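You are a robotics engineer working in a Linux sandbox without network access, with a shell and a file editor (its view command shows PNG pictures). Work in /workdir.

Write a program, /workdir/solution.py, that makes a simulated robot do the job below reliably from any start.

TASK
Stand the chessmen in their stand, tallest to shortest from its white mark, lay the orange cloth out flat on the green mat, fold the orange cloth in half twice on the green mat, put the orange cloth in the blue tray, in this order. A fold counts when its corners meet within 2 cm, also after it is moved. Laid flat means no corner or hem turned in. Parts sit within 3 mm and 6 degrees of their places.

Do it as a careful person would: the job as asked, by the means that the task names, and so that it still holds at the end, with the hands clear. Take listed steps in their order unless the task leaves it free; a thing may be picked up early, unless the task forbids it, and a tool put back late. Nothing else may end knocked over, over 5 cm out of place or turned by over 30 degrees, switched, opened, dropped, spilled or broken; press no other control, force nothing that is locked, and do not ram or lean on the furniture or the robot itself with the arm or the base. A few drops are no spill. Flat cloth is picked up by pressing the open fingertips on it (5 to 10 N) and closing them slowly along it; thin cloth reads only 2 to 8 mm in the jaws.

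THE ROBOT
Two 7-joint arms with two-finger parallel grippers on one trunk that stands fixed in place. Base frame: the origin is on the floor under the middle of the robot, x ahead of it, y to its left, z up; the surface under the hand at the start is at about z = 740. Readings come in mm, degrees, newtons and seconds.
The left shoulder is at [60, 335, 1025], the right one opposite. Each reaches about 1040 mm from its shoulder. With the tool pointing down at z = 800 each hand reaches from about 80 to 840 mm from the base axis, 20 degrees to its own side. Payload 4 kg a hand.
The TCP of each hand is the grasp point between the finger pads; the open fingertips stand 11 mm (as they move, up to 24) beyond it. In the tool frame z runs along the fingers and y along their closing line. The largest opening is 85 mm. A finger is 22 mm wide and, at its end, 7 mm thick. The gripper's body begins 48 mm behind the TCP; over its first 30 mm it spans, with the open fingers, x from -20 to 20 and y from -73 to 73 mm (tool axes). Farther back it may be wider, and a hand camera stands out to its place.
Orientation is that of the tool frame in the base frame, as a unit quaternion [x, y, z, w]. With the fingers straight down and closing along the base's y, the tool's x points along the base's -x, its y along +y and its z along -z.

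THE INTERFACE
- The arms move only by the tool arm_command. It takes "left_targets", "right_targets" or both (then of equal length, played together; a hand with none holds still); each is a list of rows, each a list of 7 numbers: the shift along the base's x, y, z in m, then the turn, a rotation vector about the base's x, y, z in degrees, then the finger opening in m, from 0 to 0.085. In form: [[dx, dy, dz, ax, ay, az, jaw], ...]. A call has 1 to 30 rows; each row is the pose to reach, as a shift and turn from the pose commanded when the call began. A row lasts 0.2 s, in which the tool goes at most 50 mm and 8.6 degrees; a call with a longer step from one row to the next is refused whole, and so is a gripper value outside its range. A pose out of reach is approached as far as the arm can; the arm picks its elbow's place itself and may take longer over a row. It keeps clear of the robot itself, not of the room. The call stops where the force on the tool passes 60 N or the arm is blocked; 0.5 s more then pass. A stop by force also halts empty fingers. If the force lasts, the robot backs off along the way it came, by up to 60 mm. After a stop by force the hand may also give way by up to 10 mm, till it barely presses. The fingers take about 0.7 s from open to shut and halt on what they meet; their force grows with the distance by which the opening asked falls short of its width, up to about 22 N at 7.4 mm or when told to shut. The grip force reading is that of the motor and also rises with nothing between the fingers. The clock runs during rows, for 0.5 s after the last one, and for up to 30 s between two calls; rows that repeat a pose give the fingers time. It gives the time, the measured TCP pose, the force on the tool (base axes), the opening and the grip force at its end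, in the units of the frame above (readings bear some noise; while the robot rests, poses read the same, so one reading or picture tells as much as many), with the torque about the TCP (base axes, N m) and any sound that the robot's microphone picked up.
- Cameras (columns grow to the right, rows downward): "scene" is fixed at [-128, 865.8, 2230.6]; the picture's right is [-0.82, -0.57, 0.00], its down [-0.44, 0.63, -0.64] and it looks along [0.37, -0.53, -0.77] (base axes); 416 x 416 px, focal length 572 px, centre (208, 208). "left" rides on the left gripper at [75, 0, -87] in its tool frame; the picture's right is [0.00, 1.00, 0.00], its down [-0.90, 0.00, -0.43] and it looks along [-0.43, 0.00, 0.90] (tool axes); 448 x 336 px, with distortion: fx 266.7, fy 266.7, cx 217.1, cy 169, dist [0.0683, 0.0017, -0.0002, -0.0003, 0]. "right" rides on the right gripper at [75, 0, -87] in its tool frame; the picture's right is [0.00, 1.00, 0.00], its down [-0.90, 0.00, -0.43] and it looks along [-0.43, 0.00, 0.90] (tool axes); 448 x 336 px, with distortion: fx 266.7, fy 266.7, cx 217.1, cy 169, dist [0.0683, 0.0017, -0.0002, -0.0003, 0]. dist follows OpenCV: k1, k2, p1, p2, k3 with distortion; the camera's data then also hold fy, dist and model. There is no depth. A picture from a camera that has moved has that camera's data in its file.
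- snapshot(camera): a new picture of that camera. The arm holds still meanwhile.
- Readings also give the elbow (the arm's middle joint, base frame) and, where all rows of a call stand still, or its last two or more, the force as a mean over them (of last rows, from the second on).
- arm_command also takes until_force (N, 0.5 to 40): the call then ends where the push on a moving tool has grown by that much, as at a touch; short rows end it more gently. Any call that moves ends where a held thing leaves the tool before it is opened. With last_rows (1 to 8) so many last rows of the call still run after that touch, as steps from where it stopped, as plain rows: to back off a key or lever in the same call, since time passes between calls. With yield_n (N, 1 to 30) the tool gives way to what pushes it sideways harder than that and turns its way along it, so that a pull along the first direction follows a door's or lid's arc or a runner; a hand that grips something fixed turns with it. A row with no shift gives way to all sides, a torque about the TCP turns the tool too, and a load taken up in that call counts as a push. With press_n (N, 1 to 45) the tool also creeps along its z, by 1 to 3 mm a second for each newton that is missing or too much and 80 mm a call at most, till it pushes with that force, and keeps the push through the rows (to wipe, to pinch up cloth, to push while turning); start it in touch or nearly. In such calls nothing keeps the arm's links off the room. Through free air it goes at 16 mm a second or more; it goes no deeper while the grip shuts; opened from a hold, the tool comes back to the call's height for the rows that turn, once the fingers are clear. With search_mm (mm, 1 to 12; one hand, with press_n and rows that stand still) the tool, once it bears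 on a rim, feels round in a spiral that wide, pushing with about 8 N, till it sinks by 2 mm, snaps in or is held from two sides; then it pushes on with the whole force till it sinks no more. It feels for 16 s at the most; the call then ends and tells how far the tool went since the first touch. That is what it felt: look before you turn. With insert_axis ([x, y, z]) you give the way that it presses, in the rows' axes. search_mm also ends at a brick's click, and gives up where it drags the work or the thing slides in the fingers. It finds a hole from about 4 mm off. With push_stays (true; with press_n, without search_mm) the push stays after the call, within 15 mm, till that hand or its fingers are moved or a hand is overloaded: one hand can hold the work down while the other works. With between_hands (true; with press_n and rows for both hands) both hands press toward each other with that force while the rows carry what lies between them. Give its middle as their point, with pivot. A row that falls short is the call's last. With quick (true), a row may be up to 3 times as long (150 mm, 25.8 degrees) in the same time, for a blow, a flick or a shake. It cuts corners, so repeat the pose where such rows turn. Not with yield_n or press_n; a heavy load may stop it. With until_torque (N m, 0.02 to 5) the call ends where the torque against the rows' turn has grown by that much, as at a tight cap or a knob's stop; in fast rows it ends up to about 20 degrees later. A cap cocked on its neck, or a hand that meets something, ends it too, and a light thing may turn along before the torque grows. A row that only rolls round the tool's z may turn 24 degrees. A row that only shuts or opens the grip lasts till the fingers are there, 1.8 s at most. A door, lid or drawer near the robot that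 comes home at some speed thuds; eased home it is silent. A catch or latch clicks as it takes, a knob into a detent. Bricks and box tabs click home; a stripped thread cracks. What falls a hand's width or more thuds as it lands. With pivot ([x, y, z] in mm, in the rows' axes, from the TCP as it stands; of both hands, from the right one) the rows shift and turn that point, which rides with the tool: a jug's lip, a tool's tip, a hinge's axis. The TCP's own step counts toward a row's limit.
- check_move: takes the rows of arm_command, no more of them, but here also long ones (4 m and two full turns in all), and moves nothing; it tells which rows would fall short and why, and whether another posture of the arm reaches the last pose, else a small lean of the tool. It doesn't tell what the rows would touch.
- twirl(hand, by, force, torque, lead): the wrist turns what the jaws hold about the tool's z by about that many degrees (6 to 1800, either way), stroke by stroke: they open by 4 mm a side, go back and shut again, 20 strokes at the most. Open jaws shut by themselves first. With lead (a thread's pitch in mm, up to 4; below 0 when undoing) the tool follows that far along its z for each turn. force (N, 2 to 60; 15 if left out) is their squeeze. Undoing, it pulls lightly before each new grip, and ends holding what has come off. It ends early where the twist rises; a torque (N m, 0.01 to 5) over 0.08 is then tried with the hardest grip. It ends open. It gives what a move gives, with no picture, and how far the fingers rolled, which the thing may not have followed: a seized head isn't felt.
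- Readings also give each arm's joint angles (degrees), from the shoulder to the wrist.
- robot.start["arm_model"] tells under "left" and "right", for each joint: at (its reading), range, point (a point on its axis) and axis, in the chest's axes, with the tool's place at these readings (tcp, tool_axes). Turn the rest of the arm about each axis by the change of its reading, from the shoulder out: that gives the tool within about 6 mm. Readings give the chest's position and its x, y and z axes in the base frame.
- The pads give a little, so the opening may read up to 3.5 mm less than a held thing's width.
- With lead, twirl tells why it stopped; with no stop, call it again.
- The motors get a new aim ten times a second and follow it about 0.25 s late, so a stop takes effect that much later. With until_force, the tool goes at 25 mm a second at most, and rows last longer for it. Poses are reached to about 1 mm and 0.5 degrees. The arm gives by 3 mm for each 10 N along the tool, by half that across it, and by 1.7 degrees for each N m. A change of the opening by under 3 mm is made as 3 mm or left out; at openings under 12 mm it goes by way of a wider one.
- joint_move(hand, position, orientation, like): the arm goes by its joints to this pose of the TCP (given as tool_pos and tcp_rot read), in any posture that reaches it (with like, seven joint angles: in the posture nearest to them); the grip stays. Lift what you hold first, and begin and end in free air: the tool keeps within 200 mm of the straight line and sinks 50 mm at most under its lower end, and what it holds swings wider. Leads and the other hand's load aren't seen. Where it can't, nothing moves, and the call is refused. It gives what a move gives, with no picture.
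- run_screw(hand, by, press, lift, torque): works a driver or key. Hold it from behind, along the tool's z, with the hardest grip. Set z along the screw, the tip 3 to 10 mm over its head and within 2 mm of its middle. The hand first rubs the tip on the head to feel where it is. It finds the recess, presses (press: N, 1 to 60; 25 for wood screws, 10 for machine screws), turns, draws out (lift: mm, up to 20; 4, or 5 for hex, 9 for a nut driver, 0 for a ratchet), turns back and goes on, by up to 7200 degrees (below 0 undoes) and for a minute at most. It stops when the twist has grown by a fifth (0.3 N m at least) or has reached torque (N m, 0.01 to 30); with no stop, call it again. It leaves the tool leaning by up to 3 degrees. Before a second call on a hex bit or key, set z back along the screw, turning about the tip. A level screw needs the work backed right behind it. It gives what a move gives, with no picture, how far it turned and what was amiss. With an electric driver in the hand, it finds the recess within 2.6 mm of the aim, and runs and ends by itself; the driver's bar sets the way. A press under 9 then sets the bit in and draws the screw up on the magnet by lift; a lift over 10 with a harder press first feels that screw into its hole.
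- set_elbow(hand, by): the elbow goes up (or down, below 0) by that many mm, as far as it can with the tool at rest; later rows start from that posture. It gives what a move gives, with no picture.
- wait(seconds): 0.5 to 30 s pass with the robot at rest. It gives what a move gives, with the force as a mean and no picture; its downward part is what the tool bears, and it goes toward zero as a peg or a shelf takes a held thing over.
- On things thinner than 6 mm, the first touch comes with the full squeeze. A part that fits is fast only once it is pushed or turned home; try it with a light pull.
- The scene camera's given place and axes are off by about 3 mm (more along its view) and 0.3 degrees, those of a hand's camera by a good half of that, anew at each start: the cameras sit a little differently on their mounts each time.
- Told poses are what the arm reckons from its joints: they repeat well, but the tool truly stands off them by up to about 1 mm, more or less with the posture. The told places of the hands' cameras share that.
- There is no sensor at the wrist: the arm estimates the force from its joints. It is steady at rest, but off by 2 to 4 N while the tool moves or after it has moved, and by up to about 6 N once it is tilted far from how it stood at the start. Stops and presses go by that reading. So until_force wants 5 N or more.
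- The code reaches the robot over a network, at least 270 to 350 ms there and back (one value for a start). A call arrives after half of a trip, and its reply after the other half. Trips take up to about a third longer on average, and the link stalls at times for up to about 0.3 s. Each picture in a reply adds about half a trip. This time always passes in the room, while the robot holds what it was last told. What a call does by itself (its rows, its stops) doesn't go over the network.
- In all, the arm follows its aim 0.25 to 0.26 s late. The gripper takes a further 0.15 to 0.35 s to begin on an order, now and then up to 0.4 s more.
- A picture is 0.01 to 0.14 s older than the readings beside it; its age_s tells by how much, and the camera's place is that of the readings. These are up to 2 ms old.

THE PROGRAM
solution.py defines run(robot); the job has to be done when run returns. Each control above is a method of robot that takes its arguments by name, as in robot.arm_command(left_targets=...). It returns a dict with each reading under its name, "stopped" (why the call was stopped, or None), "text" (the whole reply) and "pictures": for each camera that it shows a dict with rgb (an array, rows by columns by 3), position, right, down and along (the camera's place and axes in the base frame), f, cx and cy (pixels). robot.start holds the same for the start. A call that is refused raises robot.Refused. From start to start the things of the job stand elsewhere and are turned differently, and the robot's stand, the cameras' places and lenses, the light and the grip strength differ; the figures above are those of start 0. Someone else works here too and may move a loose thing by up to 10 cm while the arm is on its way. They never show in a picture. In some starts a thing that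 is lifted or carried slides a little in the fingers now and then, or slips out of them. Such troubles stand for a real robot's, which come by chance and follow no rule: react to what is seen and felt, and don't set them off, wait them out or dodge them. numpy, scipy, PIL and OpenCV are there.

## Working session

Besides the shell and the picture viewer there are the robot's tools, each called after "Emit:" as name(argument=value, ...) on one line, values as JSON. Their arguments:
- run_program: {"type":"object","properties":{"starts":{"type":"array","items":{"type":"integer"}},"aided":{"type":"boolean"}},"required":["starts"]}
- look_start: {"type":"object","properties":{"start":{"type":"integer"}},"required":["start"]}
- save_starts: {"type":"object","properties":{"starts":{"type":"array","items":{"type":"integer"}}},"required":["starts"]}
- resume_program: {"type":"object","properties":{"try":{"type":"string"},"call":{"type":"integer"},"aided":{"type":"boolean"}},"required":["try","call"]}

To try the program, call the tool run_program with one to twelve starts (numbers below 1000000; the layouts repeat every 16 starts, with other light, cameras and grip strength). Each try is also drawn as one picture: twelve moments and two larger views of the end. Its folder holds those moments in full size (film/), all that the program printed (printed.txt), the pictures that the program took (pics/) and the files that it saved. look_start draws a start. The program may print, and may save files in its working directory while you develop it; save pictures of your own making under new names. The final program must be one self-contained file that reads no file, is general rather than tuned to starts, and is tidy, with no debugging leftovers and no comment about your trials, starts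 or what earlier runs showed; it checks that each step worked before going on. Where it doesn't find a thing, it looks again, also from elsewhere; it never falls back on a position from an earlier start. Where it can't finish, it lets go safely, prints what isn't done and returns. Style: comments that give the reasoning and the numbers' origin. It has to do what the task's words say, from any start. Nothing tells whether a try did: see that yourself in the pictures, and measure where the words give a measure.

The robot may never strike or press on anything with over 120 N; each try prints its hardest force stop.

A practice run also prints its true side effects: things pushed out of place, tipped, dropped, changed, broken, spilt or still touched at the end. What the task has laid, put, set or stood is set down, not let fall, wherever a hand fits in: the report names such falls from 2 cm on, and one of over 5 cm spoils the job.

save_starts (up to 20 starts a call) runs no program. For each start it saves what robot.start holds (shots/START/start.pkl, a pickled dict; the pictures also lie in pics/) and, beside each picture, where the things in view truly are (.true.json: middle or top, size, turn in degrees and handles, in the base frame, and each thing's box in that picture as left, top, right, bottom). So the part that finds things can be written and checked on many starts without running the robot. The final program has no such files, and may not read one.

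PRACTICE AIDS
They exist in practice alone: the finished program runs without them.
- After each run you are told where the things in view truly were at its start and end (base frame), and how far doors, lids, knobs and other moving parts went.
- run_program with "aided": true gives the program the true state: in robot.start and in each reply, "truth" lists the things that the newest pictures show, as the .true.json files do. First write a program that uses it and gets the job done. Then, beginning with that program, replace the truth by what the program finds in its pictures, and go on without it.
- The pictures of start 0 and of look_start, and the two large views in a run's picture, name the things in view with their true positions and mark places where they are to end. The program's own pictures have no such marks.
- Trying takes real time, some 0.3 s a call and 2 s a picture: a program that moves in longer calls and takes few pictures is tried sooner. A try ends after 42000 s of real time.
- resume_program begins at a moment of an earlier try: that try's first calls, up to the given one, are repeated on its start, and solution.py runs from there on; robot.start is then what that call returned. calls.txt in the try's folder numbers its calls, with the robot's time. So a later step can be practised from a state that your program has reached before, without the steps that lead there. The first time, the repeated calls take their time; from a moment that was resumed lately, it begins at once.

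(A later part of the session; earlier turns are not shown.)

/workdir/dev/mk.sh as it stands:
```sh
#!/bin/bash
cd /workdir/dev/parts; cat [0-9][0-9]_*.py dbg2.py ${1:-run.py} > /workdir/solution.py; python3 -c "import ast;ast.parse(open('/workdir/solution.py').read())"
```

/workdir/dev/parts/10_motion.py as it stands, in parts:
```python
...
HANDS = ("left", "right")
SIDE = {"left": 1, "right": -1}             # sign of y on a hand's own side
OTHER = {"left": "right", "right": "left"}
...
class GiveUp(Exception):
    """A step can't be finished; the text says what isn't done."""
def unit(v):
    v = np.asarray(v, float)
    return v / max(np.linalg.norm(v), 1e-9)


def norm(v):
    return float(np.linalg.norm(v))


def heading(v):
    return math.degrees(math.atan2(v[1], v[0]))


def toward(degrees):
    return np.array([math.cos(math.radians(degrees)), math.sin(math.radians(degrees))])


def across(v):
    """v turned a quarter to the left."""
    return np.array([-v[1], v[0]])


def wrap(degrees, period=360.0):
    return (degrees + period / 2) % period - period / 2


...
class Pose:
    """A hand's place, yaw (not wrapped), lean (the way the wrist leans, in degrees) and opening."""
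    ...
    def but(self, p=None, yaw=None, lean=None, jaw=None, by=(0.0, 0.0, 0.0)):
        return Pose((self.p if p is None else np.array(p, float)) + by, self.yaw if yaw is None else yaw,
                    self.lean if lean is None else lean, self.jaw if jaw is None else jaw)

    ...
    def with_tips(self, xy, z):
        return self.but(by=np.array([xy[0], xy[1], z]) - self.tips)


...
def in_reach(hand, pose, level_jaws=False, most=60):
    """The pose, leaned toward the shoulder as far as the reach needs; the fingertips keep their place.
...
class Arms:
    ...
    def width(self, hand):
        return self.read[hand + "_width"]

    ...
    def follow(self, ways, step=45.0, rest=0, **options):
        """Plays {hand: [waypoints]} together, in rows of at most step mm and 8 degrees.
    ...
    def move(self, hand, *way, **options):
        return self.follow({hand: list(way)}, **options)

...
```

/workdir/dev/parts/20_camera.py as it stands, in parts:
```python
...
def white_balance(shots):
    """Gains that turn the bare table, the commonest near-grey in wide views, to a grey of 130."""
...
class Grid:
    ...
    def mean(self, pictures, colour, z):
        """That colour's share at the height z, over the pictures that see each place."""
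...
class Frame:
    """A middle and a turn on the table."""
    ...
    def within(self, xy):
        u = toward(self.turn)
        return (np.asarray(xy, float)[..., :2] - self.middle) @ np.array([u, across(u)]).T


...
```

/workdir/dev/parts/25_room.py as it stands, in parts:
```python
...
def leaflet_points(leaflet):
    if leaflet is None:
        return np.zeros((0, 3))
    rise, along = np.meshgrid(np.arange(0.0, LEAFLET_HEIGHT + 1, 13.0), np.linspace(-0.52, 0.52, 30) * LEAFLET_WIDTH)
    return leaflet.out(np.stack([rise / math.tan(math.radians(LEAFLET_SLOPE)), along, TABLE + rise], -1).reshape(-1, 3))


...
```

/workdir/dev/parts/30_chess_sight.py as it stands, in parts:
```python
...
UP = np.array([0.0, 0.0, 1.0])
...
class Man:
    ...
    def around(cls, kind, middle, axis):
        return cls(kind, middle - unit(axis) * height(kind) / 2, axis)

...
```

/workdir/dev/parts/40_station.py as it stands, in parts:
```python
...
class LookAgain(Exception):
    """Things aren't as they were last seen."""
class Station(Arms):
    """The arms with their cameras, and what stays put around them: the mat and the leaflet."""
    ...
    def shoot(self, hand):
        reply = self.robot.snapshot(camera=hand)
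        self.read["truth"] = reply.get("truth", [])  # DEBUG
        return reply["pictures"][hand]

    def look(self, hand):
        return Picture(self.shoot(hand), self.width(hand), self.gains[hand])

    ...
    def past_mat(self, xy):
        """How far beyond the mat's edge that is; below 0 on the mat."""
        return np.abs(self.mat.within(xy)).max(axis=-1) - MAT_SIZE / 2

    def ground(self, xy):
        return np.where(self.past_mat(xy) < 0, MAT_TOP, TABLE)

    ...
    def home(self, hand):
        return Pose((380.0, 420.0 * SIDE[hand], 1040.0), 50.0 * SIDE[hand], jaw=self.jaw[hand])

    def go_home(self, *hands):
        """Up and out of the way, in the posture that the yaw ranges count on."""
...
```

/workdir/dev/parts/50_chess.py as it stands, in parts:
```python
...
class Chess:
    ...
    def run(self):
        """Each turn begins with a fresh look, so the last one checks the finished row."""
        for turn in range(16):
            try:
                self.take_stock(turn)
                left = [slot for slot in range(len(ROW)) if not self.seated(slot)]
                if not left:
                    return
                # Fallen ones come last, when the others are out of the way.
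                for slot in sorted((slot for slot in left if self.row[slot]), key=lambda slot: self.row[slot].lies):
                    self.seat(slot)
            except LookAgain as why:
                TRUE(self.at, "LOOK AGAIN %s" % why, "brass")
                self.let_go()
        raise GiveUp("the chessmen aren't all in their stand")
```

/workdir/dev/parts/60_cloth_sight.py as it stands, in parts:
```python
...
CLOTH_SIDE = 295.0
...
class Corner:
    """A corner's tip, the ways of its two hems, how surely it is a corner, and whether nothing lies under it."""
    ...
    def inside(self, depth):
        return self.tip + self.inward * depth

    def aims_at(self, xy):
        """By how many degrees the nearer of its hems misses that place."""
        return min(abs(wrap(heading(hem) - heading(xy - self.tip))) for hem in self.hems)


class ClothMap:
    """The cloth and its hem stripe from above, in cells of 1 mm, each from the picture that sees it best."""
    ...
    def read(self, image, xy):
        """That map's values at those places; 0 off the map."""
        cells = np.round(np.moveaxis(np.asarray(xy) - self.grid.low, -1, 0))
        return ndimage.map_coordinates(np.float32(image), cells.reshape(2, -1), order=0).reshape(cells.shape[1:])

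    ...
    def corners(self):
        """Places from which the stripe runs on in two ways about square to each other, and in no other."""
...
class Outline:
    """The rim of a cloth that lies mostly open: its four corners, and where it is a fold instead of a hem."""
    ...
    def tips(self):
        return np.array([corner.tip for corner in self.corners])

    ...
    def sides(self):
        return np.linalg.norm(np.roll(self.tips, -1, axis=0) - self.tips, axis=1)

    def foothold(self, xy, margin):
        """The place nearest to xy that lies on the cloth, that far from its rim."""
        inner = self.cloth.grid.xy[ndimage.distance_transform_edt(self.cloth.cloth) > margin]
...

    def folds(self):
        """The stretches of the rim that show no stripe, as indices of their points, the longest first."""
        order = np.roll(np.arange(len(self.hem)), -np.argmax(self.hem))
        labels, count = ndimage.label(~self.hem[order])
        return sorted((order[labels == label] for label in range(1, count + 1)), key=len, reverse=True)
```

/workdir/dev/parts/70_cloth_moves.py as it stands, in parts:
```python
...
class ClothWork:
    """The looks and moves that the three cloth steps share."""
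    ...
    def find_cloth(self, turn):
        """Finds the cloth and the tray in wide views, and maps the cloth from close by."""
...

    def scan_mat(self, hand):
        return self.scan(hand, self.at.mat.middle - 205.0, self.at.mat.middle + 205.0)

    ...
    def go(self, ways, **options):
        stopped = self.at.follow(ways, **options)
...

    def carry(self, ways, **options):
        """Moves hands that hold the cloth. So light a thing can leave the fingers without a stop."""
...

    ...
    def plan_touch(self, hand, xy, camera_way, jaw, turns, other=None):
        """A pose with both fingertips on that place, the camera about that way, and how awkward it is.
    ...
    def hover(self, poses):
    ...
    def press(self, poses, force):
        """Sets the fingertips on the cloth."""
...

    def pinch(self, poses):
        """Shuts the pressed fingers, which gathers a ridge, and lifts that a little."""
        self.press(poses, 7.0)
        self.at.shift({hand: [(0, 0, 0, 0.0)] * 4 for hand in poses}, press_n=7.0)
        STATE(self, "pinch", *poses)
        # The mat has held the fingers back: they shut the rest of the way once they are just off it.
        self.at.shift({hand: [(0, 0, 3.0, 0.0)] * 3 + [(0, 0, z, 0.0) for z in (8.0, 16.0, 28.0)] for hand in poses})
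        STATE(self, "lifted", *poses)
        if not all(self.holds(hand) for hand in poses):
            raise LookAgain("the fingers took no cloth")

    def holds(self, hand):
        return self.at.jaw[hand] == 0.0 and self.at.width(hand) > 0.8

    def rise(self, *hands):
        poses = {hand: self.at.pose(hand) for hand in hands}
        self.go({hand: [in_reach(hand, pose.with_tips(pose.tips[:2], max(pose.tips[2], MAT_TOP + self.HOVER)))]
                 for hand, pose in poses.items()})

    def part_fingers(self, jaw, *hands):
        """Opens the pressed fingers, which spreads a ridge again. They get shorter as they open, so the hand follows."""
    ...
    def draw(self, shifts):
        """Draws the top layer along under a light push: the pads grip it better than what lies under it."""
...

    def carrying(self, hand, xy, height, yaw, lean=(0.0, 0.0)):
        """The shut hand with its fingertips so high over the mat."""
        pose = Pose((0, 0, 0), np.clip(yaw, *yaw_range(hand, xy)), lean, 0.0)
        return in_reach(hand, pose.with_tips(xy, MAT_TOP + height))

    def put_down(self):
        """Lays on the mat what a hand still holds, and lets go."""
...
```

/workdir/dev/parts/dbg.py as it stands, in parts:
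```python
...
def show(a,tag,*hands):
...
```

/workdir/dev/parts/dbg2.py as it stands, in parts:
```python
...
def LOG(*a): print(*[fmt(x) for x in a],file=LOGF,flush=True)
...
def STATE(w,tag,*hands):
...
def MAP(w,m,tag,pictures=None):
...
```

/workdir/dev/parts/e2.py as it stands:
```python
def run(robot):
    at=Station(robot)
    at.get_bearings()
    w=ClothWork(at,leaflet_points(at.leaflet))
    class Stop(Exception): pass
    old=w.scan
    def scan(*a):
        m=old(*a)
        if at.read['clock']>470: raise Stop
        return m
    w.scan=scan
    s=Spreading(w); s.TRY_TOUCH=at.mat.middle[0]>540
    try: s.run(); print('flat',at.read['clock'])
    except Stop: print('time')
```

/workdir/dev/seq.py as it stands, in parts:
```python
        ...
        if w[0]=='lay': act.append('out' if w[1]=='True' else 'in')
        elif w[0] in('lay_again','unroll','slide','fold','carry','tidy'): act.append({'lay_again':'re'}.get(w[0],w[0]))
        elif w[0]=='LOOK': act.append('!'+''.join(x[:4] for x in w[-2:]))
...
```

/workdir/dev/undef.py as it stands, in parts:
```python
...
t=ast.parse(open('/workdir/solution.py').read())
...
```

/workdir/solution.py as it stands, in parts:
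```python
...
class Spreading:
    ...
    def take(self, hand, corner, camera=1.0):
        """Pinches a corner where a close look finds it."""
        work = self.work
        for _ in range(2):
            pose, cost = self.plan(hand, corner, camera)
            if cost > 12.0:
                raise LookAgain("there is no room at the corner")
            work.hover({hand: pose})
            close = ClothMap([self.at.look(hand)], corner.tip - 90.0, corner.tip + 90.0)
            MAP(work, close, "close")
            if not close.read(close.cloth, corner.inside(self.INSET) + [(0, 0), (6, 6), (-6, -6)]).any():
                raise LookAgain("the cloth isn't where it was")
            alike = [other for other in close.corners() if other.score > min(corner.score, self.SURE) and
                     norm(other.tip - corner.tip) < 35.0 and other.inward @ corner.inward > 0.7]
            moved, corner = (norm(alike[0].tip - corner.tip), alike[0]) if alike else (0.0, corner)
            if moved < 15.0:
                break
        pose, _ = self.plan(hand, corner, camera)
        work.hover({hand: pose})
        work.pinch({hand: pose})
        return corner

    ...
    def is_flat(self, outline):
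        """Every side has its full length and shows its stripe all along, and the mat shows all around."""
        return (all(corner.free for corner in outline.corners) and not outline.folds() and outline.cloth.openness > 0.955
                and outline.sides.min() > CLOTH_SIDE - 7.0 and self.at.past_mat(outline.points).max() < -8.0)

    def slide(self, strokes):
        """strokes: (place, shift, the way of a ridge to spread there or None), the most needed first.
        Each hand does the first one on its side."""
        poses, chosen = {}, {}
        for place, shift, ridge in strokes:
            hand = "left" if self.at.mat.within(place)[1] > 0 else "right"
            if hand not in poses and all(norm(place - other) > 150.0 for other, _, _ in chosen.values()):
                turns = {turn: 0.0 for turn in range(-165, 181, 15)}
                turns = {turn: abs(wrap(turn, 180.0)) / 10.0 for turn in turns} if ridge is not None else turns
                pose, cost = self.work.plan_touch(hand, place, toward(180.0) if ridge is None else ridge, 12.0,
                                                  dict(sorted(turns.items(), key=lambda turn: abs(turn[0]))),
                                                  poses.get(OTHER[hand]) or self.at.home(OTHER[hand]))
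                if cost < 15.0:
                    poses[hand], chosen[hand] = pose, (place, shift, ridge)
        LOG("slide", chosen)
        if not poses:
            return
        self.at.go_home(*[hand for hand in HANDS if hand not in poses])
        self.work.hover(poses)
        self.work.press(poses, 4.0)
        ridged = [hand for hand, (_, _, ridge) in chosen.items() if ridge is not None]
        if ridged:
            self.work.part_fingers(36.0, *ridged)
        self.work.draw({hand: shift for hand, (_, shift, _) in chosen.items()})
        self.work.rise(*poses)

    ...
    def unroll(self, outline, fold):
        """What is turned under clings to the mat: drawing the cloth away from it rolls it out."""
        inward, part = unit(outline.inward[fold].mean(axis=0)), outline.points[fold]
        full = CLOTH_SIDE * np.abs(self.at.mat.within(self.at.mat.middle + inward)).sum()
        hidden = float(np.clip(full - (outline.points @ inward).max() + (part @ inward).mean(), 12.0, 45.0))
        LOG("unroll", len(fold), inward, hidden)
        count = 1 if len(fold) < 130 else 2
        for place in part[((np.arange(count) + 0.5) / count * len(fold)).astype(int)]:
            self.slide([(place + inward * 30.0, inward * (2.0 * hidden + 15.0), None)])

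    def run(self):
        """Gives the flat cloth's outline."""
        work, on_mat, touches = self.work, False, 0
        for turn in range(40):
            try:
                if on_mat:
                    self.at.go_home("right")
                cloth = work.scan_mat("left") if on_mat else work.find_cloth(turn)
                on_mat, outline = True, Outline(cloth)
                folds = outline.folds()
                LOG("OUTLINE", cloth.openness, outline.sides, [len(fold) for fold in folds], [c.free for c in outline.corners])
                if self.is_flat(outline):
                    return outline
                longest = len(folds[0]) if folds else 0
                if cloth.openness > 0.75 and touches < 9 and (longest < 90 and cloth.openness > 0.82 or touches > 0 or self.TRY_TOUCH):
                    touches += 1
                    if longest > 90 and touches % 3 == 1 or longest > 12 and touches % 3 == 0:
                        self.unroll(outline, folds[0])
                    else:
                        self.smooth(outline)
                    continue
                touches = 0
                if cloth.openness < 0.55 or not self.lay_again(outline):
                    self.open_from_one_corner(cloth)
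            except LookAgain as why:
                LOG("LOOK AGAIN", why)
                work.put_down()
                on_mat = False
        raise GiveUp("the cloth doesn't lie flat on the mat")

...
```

View /workdir/dev/v.png

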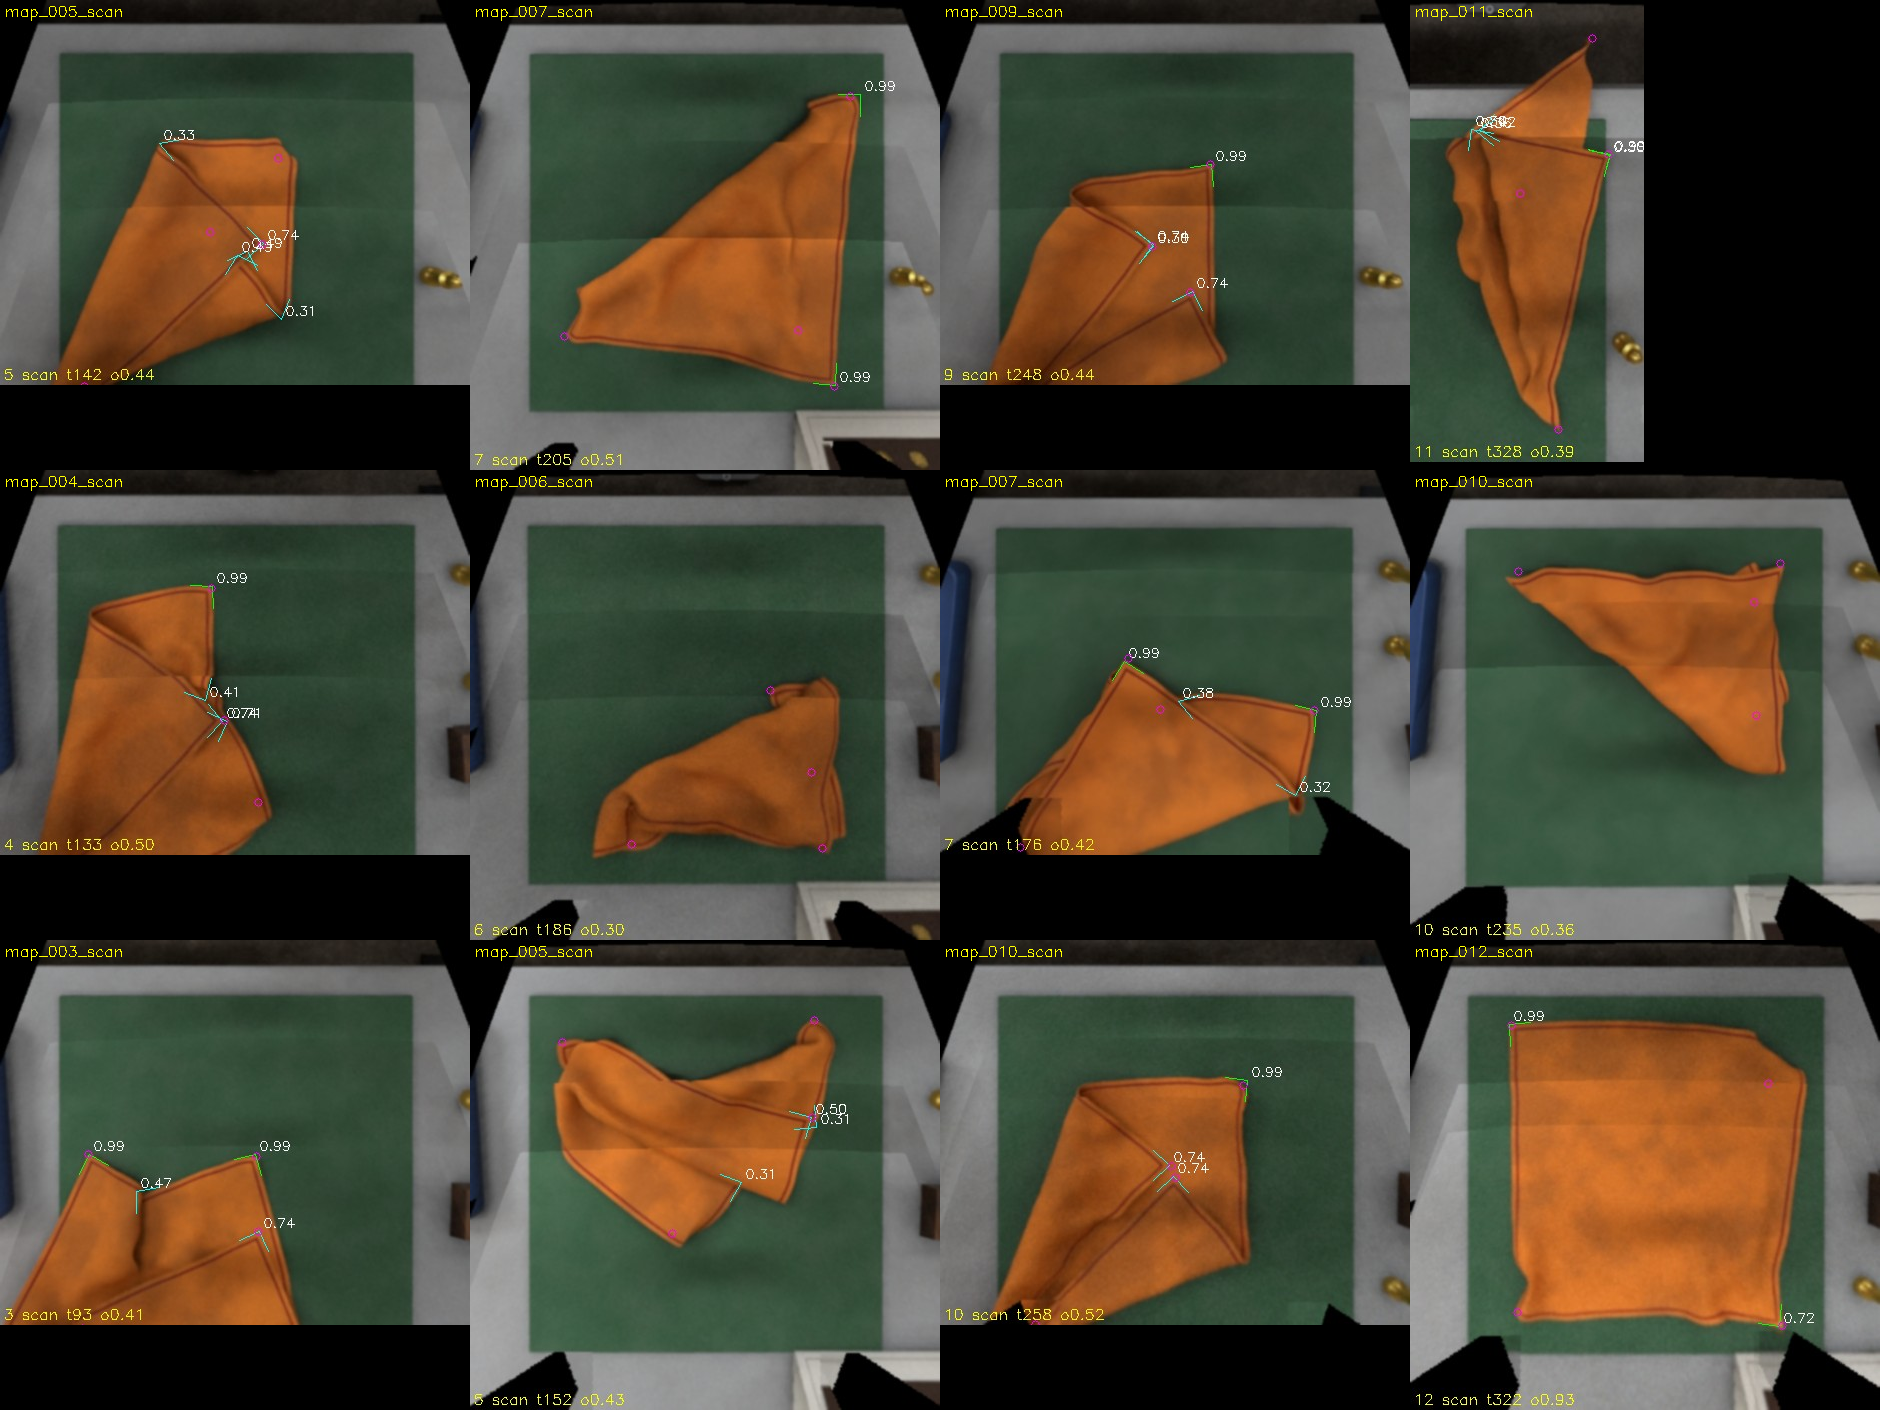

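```bash
cd /workdir; cp dev/parts/80_spread.py dev/old_spread_kite.py; python3 - <<'E'
f='/workdir/dev/parts/70_cloth_moves.py'; s=open(f).read()
a=s.index('    def pinch(self'); b=s.index('    def rise(')
s=s[:a]+'''    def pinch(self, poses):
        """Shuts the pressed fingers step by step, which gathers a ridge, and lifts that a little.
        Quite flat cloth may not buckle the first time. The last step is long, as the jaws reopen for one under 12 mm."""
        for _ in range(3):
            self.press(poses, 7.0)
            self.at.shift({hand: [(0, 0, 0, jaw) for jaw in (40.0, 28.0, 14.0, 0.0, 0.0, 0.0)] for hand in poses}, press_n=7.0)
            STATE(self, "pinch", *poses)
            self.at.shift({hand: [(0, 0, z, 0.0) for z in (3.0, 3.0, 8.0, 16.0, 28.0)] for hand in poses})
            STATE(self, "lifted", *poses)
            poses = {hand: pose for hand, pose in poses.items() if not self.holds(hand)}
            if not poses:
                return
            LOG("MISSED", list(poses))
            self.go({hand: [pose.but(by=UP * 30.0)] for hand, pose in poses.items()}, rest=3)
        raise LookAgain("the fingers took no cloth")

    def holds(self, hand):
        return self.at.jaw[hand] == 0.0 and self.at.width(hand) > 1.0

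'''+s[b:]
a=s.index('    def carrying(')
s=s[:a]+'''    def unpinch(self, *hands):
        poses = {hand: self.at.pose(hand) for hand in hands}
        self.press({hand: pose.with_tips(pose.tips[:2], self.at.ground(pose.tips[:2])) for hand, pose in poses.items()}, 5.0)
        self.part_fingers(self.PINCH_JAW, *hands)

'''+s[a:]
open(f,'w').write(s)
E
cat > dev/parts/80_spread.py <<'E'


# ---- Step 2: laying the cloth out

class Spreading:
    """Opens the cloth in three lays, each of which leaves at its trailing end the corner that the next one needs:
    drawn by one corner it is a kite, by two opposite ones a triangle, and by two neighbours a square."""
    SURE = 0.6                              # a corner's least score
    INSET = 32.0                            # from a corner's tip to where both fingers just stand on the cloth
    ASKEW = {turn: abs(turn) / 15.0 for turn in (0, 15, -15, 30, -30, 45, -45)}     # from square across a corner
    EITHER_WAY = {**ASKEW, **{turn + 180: cost + 0.5 for turn, cost in ASKEW.items()}}
    ANY_WAY = {turn: abs(turn) / 180.0 for turn in range(-165, 181, 15)}
    SQUARE = np.array([(1, 1), (-1, 1), (-1, -1), (1, -1)]) * CLOTH_SIDE / 2

    def __init__(self, work):
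        self.work, self.at = work, work.at

    def plan(self, hand, corner):
        return self.work.plan_touch(hand, corner.inside(self.INSET), corner.inward, self.work.PINCH_JAW, self.EITHER_WAY)

    def take(self, hand, corner):
        """Pinches a corner where a close look finds it. Gives 180 if the camera is on the tip's side, else 0."""
        work = self.work
        for _ in range(2):
            pose, cost = self.plan(hand, corner)
            if cost > 12.0:
                raise LookAgain("there is no room at the corner")
            work.hover({hand: pose})
            close = ClothMap([self.at.look(hand)], corner.tip - 90.0, corner.tip + 90.0)
            MAP(work, close, "close")
            if not close.read(close.cloth, corner.inside(self.INSET) + [(0, 0), (6, 6), (-6, -6)]).any():
                raise LookAgain("the cloth isn't where it was")
            alike = [other for other in close.corners() if other.score > self.SURE and
                     norm(other.tip - corner.tip) < 35.0 and other.inward @ corner.inward > 0.7]
            # Of two that lie on each other, the upper one is the one that isn't free.
            alike.sort(key=lambda other: other.free)
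            moved, corner = (norm(alike[0].tip - corner.tip), alike[0]) if alike else (0.0, corner)
            if moved < 15.0:
                break
        pose, _ = self.plan(hand, corner)
        work.hover({hand: pose})
        work.pinch({hand: pose})
        return 180.0 * (toward(pose.yaw) @ corner.inward > 0)

    @staticmethod
    def farthest(cloth, way):
        """The corner that lies farthest that way; a guess at it if its stripe doesn't show."""
        points = cloth.points
        tip = points[points @ way > (points @ way).max() - 3.0].mean(axis=0)
        inward = heading(points[np.linalg.norm(points - tip, axis=1) < 70.0].mean(axis=0) - tip)
        return Corner(tip, [toward(inward - 45.0), toward(inward + 45.0)], 0.3, False)

    def both(self, middle, height, span, yaws, turn=90.0, lean=0.0):
        """Both hands carrying, on a line through that middle; turn is the way to the left one."""
        return {hand: self.work.carrying(hand, middle + SIDE[hand] * toward(turn) * span / 2, height, yaws[hand],
                                         SIDE[hand] * toward(turn) * lean) for hand in HANDS}

    def play(self, *pairs, **options):
        self.work.carry({hand: [poses[hand] for poses in pairs] for hand in HANDS}, **options)

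    def hang(self, middle, height, yaws, span, widest):
        """Lifts the cloth in both hands and moves them apart till it is taut. Gives their yaws and their span."""
        now = {hand: self.at.pose(hand) for hand in HANDS}
        line = now["left"].tips[:2] - now["right"].tips[:2]
        start, turn = now["right"].tips[:2] + line / 2, wrap(heading(line) - 90.0)
        # Each hand turns to its yaw by the shorter way, which winds no twist into the cloth.
        turns = {hand: wrap(yaws[hand] - now[hand].yaw + turn) - turn for hand in HANDS}
        way = [self.both(start + (middle - start) * part, 70.0 + (height - 70.0) * rise, min(norm(line), span),
                         {hand: now[hand].yaw + turns[hand] * part for hand in HANDS}, 90.0 + turn * (1.0 - part), 8.0)
               for part, rise in ((0.0, 0.0), (0.2, 0.5), (0.6, 1.0), (1.0, 1.0))]
        yaws = {hand: way[-1][hand].yaw for hand in HANDS}
        self.play(*way, self.both(middle, height, span, yaws, lean=8.0), rest=2)
        self.at.follow({hand: [pose] for hand, pose in self.both(middle, height, widest, yaws, lean=8.0).items()},
                       step=2.5, until_force=7.0)
        STATE(self.work, "taut", *HANDS)
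        self.at.robot.snapshot(camera="scene")  # DEBUG
        return yaws, norm((self.at.pose("left").tips - self.at.pose("right").tips)[:2]) - 4.0

    def kite(self, cloth):
        """Takes the likeliest corner with the right hand, draws the cloth along the mat's diagonal,
        and takes its tail with the left hand. Gives how the hands are turned on their corners."""
        work = self.work
        self.at.go_home("left")
        holds = cloth.corners()[:6] + [self.farthest(cloth, toward(angle)) for angle in range(0, 360, 45)]
        turned = {"right": self.take("right", max(holds, key=lambda hold: hold.score - self.plan("right", hold)[1] / 15.0))}
        now, yaw = self.at.pose("right"), -45.0 - turned["right"]
        start, end = self.at.mat.out([(-130.0, 130.0), (165.0, -165.0)])
        rise = [work.carrying("right", now.tips[:2], height, now.yaw) for height in (100.0, 200.0, 300.0, 400.0)]
        work.carry({"right": rise + [work.carrying("right", start, 400.0, yaw)]}, rest=3)
        work.carry({"right": [work.carrying("right", start + (end - start) * part, 360.0 - 325.0 * part, yaw)
                              for part in (0.0, 0.33, 0.66, 1.0)]}, step=30.0)
        LOG("kite")
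        kite = work.scan("left", self.at.mat.middle - (175.0, 205.0), self.at.mat.middle + (130.0, 205.0))
        tail = kite.points[np.argmax(np.linalg.norm(kite.points - end, axis=1))]
        turned["left"] = self.take("left", self.farthest(kite, unit(tail - end)))
        return turned

    def triangle(self, turned):
        """Lays the cloth doubled over its diagonal. The left hand keeps its corner; the right one takes the apex."""
        work, mat = self.work, self.at.mat
        # The line of the hands is 20 mm right of the mat's middle, to keep the left one off the chessmen.
        yaws, span = self.hang(mat.out((-60.0, -20.0)), 290.0, {hand: SIDE[hand] * 90.0 + turned[hand] for hand in HANDS},
                               260.0, 350.0)
        self.play(self.both(mat.out((-150.0, -20.0)), 280.0, span, yaws), rest=2)
        self.play(*[self.both(mat.out((x, -20.0)), height, span, yaws)
                    for x, height in ((-150.0, 215.0), (-70.0, 165.0), (30.0, 100.0), (105.0, 35.0))], step=30.0)
        LOG("triangle")
        self.at.shift({"right": [(0, 0, 0, work.PINCH_JAW)] * 3})
        held = self.at.pose("left").tips[:2]
        lying = work.scan("right", mat.middle - 205.0, mat.middle + (-50.0, 165.0))
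        found = [corner for corner in lying.corners() if corner.score > self.SURE
                 and 190.0 < norm(corner.tip - held) < 290.0 and corner.aims_at(held) < 30.0]
        apex = min(found, key=lambda corner: corner.free) if found else self.farthest(lying, toward(180.0))
        turned["right"] = self.take("right", apex)
        return apex.inward @ across(apex.tip - held) < 0

    def square(self, turned, outward):
        """Hangs the cloth from two neighbouring corners and draws it down flat.
        outward: whether the cloth trails on the robot's side, so that the hands move away from the robot."""
        work, mat, way = self.work, self.at.mat, 1.0 if outward else -1.0
        yaws = {hand: SIDE[hand] * (90.0 - 45.0 * way) + turned[hand] for hand in HANDS}
        yaws, span = self.hang(mat.out((-100.0 * way, 0.0)), 305.0, yaws, 200.0, 250.0)
        LOG("lay", outward, yaws, span)
        self.play(self.both(mat.out((-168.0 * way, 0.0)), 290.0, span, yaws, lean=8.0), rest=2)
        # The lower hem first brushes over the mat, which turns its corners back, before the rest comes down on it.
        self.play(*[self.both(mat.out((x * way, 0.0)), height, span, yaws, lean=lean) for x, height, lean in
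                    ((-168.0, 255.0, 8.0), (-95.0, 220.0, 8.0), (0.0, 140.0, 8.0), (85.0, 30.0, 3.0), (110.0, 8.0, 0.0))], step=30.0)
        work.unpinch(*HANDS)
        work.draw({hand: toward(mat.turn) * way * 18.0 for hand in HANDS})
        work.rise(*HANDS)

    # -- The last wrinkles

    def is_flat(self, outline):
        """Every side has its full length and shows its stripe all along, and the mat shows all around."""
        return (all(corner.free for corner in outline.corners) and not outline.folds() and outline.cloth.openness > 0.955
                and outline.sides.min() > CLOTH_SIDE - 7.0 and self.at.past_mat(outline.points).max() < -8.0)

    def nearer_hand(self, xy):
        return "left" if self.at.mat.within(xy)[1] > 0 else "right"

    def slide(self, strokes):
        """strokes: (place, shift, the way of a ridge to spread there or None), the most needed first.
        Each hand does the first one on its side."""
        poses, chosen = {}, {}
        for place, shift, ridge in strokes:
            hand = self.nearer_hand(place)
            if hand not in poses and all(norm(place - other) > 180.0 for other, _, _ in chosen.values()):
                way, turns = (toward(180.0 + 50.0 * SIDE[hand]), self.ANY_WAY) if ridge is None else (ridge, self.EITHER_WAY)
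                pose, cost = self.work.plan_touch(hand, place, way, 12.0, turns, poses.get(OTHER[hand]) or self.at.home(OTHER[hand]))
                if cost < 15.0:
                    poses[hand], chosen[hand] = pose, (place, shift, ridge)
        LOG("slide", chosen)
        if not poses:
            return
        self.at.go_home(*[hand for hand in HANDS if hand not in poses])
        self.work.hover(poses)
        self.work.press(poses, 4.0)
        ridged = [hand for hand, (_, _, ridge) in chosen.items() if ridge is not None]
        if ridged:
            self.work.part_fingers(36.0, *ridged)
        self.work.draw({hand: shift for hand, (_, shift, _) in chosen.items()})
        self.work.rise(*poses)

    def smooth(self, outline):
        """Draws corners and hollow hems out to their places on the mat. Pushing them in would only raise wrinkles."""
        strokes, places = [], self.at.mat.out(self.SQUARE * 1.02)
        for corner, after, place, next_place in zip(outline.corners, np.roll(outline.corners, -1), places, np.roll(places, -1, 0)):
            shift, out = place - corner.tip, unit(place - self.at.mat.middle)
            need = shift @ out + 0.7 * abs(shift @ across(out))
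            strokes.append((need, (outline.foothold(corner.inside(24.0), 11.0), shift, None if corner.free else corner.inward)))
            inward = across(unit(next_place - place))
            hollow, depth = outline.hollow(corner.tip, after.tip)
            if depth > 25.0:
                strokes.append((depth, (outline.foothold(hollow, 14.0), inward * ((place - hollow) @ inward), None)))
        self.slide([stroke for need, stroke in sorted(strokes, key=lambda stroke: -stroke[0]) if need > -5.0])

    def unroll(self, outline, fold):
        """What is turned under clings to the mat: drawing the cloth away from it rolls it out."""
        inward, part = unit(outline.inward[fold].mean(axis=0)), outline.points[fold]
        full = CLOTH_SIDE * np.abs(self.at.mat.within(self.at.mat.middle + inward)).sum()
        hidden = float(np.clip(full - (outline.points @ inward).max() + (part @ inward).mean(), 12.0, 45.0))
        LOG("unroll", len(fold), inward, hidden)
        self.slide([(part[len(part) // 2] + inward * 16.0, inward * (2.0 * hidden + 12.0), None)])

    def lift_out(self, outline, fold):
        """A small flap only slides along. Lifted, it drops open, and it is set down trailing."""
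        work, inward, depth = self.work, unit(outline.inward[fold].mean(axis=0)), len(fold) / 2.0
        place = outline.foothold(outline.points[fold].mean(axis=0) + inward * (depth + 16.0), 20.0)
        hand = self.nearer_hand(place)
        LOG("lift", len(fold), inward, place)
        self.at.go_home(OTHER[hand])
        pose, cost = work.plan_touch(hand, place, inward, work.PINCH_JAW, self.EITHER_WAY)
        if cost > 15.0:
            return
        work.hover({hand: pose})
        work.pinch({hand: pose})
        for steps in (((10.0, 2.0 * depth + 45.0),), ((10.0, 2.0 * depth + 10.0), (30.0 + depth, 8.0), (45.0 + depth, 3.0))):
            work.carry({hand: [work.carrying(hand, place + inward * along, height, pose.yaw) for along, height in steps]},
                       step=15.0, rest=2)
            self.at.robot.snapshot(camera=hand)  # DEBUG
        work.unpinch(hand)
        work.rise(hand)

    def tidy(self, outline):
        """Smooths while that opens the cloth further, and then turns out what is still turned in.
        Gives the flat cloth's outline, or None if it doesn't get there."""
        gain, turned_out = 1.0, False
        for touch in range(18):
            folds, before = outline.folds(), outline.cloth.openness
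            LOG("OUTLINE", before, outline.sides, [len(fold) for fold in folds], [c.free for c in outline.corners])
            if self.is_flat(outline):
                return outline
            if not turned_out and before < 0.62 or outline.sides.min() < 120.0:
                break
            # Smoothing a hem that is turned under would only roll more of it in.
            turned_out = bool(folds) and not turned_out and (gain < 0.015 or touch == 0 and len(folds[0]) > 90)
            if not turned_out:
                self.smooth(outline)
            elif len(folds[0]) < 70 and np.linalg.norm(outline.tips - outline.points[folds[0]].mean(axis=0), axis=1).min() < 40.0:
                self.lift_out(outline, folds[0])
            else:
                self.unroll(outline, folds[0])
            outline = Outline(self.work.scan_mat())
            gain = outline.cloth.openness - before
        return None

    def run(self):
        """Gives the flat cloth's outline."""
        cloth = None
        for turn in range(14):
            try:
                cloth = cloth or self.work.find_cloth(turn)
                flat = self.tidy(Outline(cloth)) if cloth.openness > 0.62 else None
                if flat:
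                    return flat
                turned = self.kite(self.work.map)
                self.square(turned, self.triangle(turned))
                cloth = self.work.scan_mat()
            except LookAgain as why:
                LOG("LOOK AGAIN", why)
                self.work.put_down()
                cloth = None
        raise GiveUp("the cloth doesn't lie flat on the mat")
E
python3 - <<'E'
f='/workdir/dev/parts/70_cloth_moves.py'; s=open(f).read()
s=s.replace('''    def scan_mat(self, hand):
        return self.scan(hand, self.at''','''    def scan_mat(self):
        self.at.go_home("right")
        return self.scan("left", self.at''')
open(f,'w').write(s)
f='/workdir/dev/parts/60_cloth_sight.py'; s=open(f).read()
s=s.replace('''    def folds(self):''','''    def hollow(self, start, end):
        """The point of the hem between two corners that lies farthest inside their line, and how far."""
        first, last = (np.argmin(np.linalg.norm(self.points - tip, axis=1)) for tip in (start, end))
        side = (first + np.arange((last - first) % len(self.points) + 1)) % len(self.points)
        depths = (self.points[side] - start) @ across(unit(end - start)) * self.hem[side]
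        return self.points[side[np.argmax(depths)]], depths.max()

    def folds(self):''')
open(f,'w').write(s)
f='/workdir/dev/seq.py'; s=open(f).read()
s=s.replace("('lay_again','unroll',","('lay_again','kite','triangle','lift','MISSED','unroll',")
open(f,'w').write(s)
E
sed -i 's/; s.TRY_TOUCH=.*//; s/>470/>420/' dev/parts/e2.py
cat > dev/parts/e4.py <<'E'
def setup(robot):
    at=Station(robot); at.gains={h:np.array([1.15,1.2,1.25]) for h in HANDS}
    at.go_home('right')
    p=at.pose('left'); at.move('left',in_reach('left',Pose((430,0,1040),0)))
    shot=at.shoot('left'); mat=[t for t in at.read['truth'] if 'green mat' in t['name']][0]['top'][:2]
    at.gains={h:white_balance([shot]) for h in HANDS}
    at.mat=Frame(mat,0.0); at.leaflet=Frame((mat[0]+178,mat[1]+300),0.0)
    w=ClothWork(at,leaflet_points(at.leaflet)); return at,w
class Stop(Exception): pass
def limit(w,seconds):
    old=w.scan; t=w.at.read['clock']
    def scan(*a):
        m=old(*a)
        if w.at.read['clock']>t+seconds: raise Stop
        return m
    w.scan=scan
def run(robot):
    at,w=setup(robot); limit(w,230)
    try: print(Spreading(w).tidy(Outline(w.scan_mat())),at.read['clock'])
    except Stop: print('time')
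E
bash dev/mk.sh e2.py; python3 dev/undef.py
```

```text
(no output)
```

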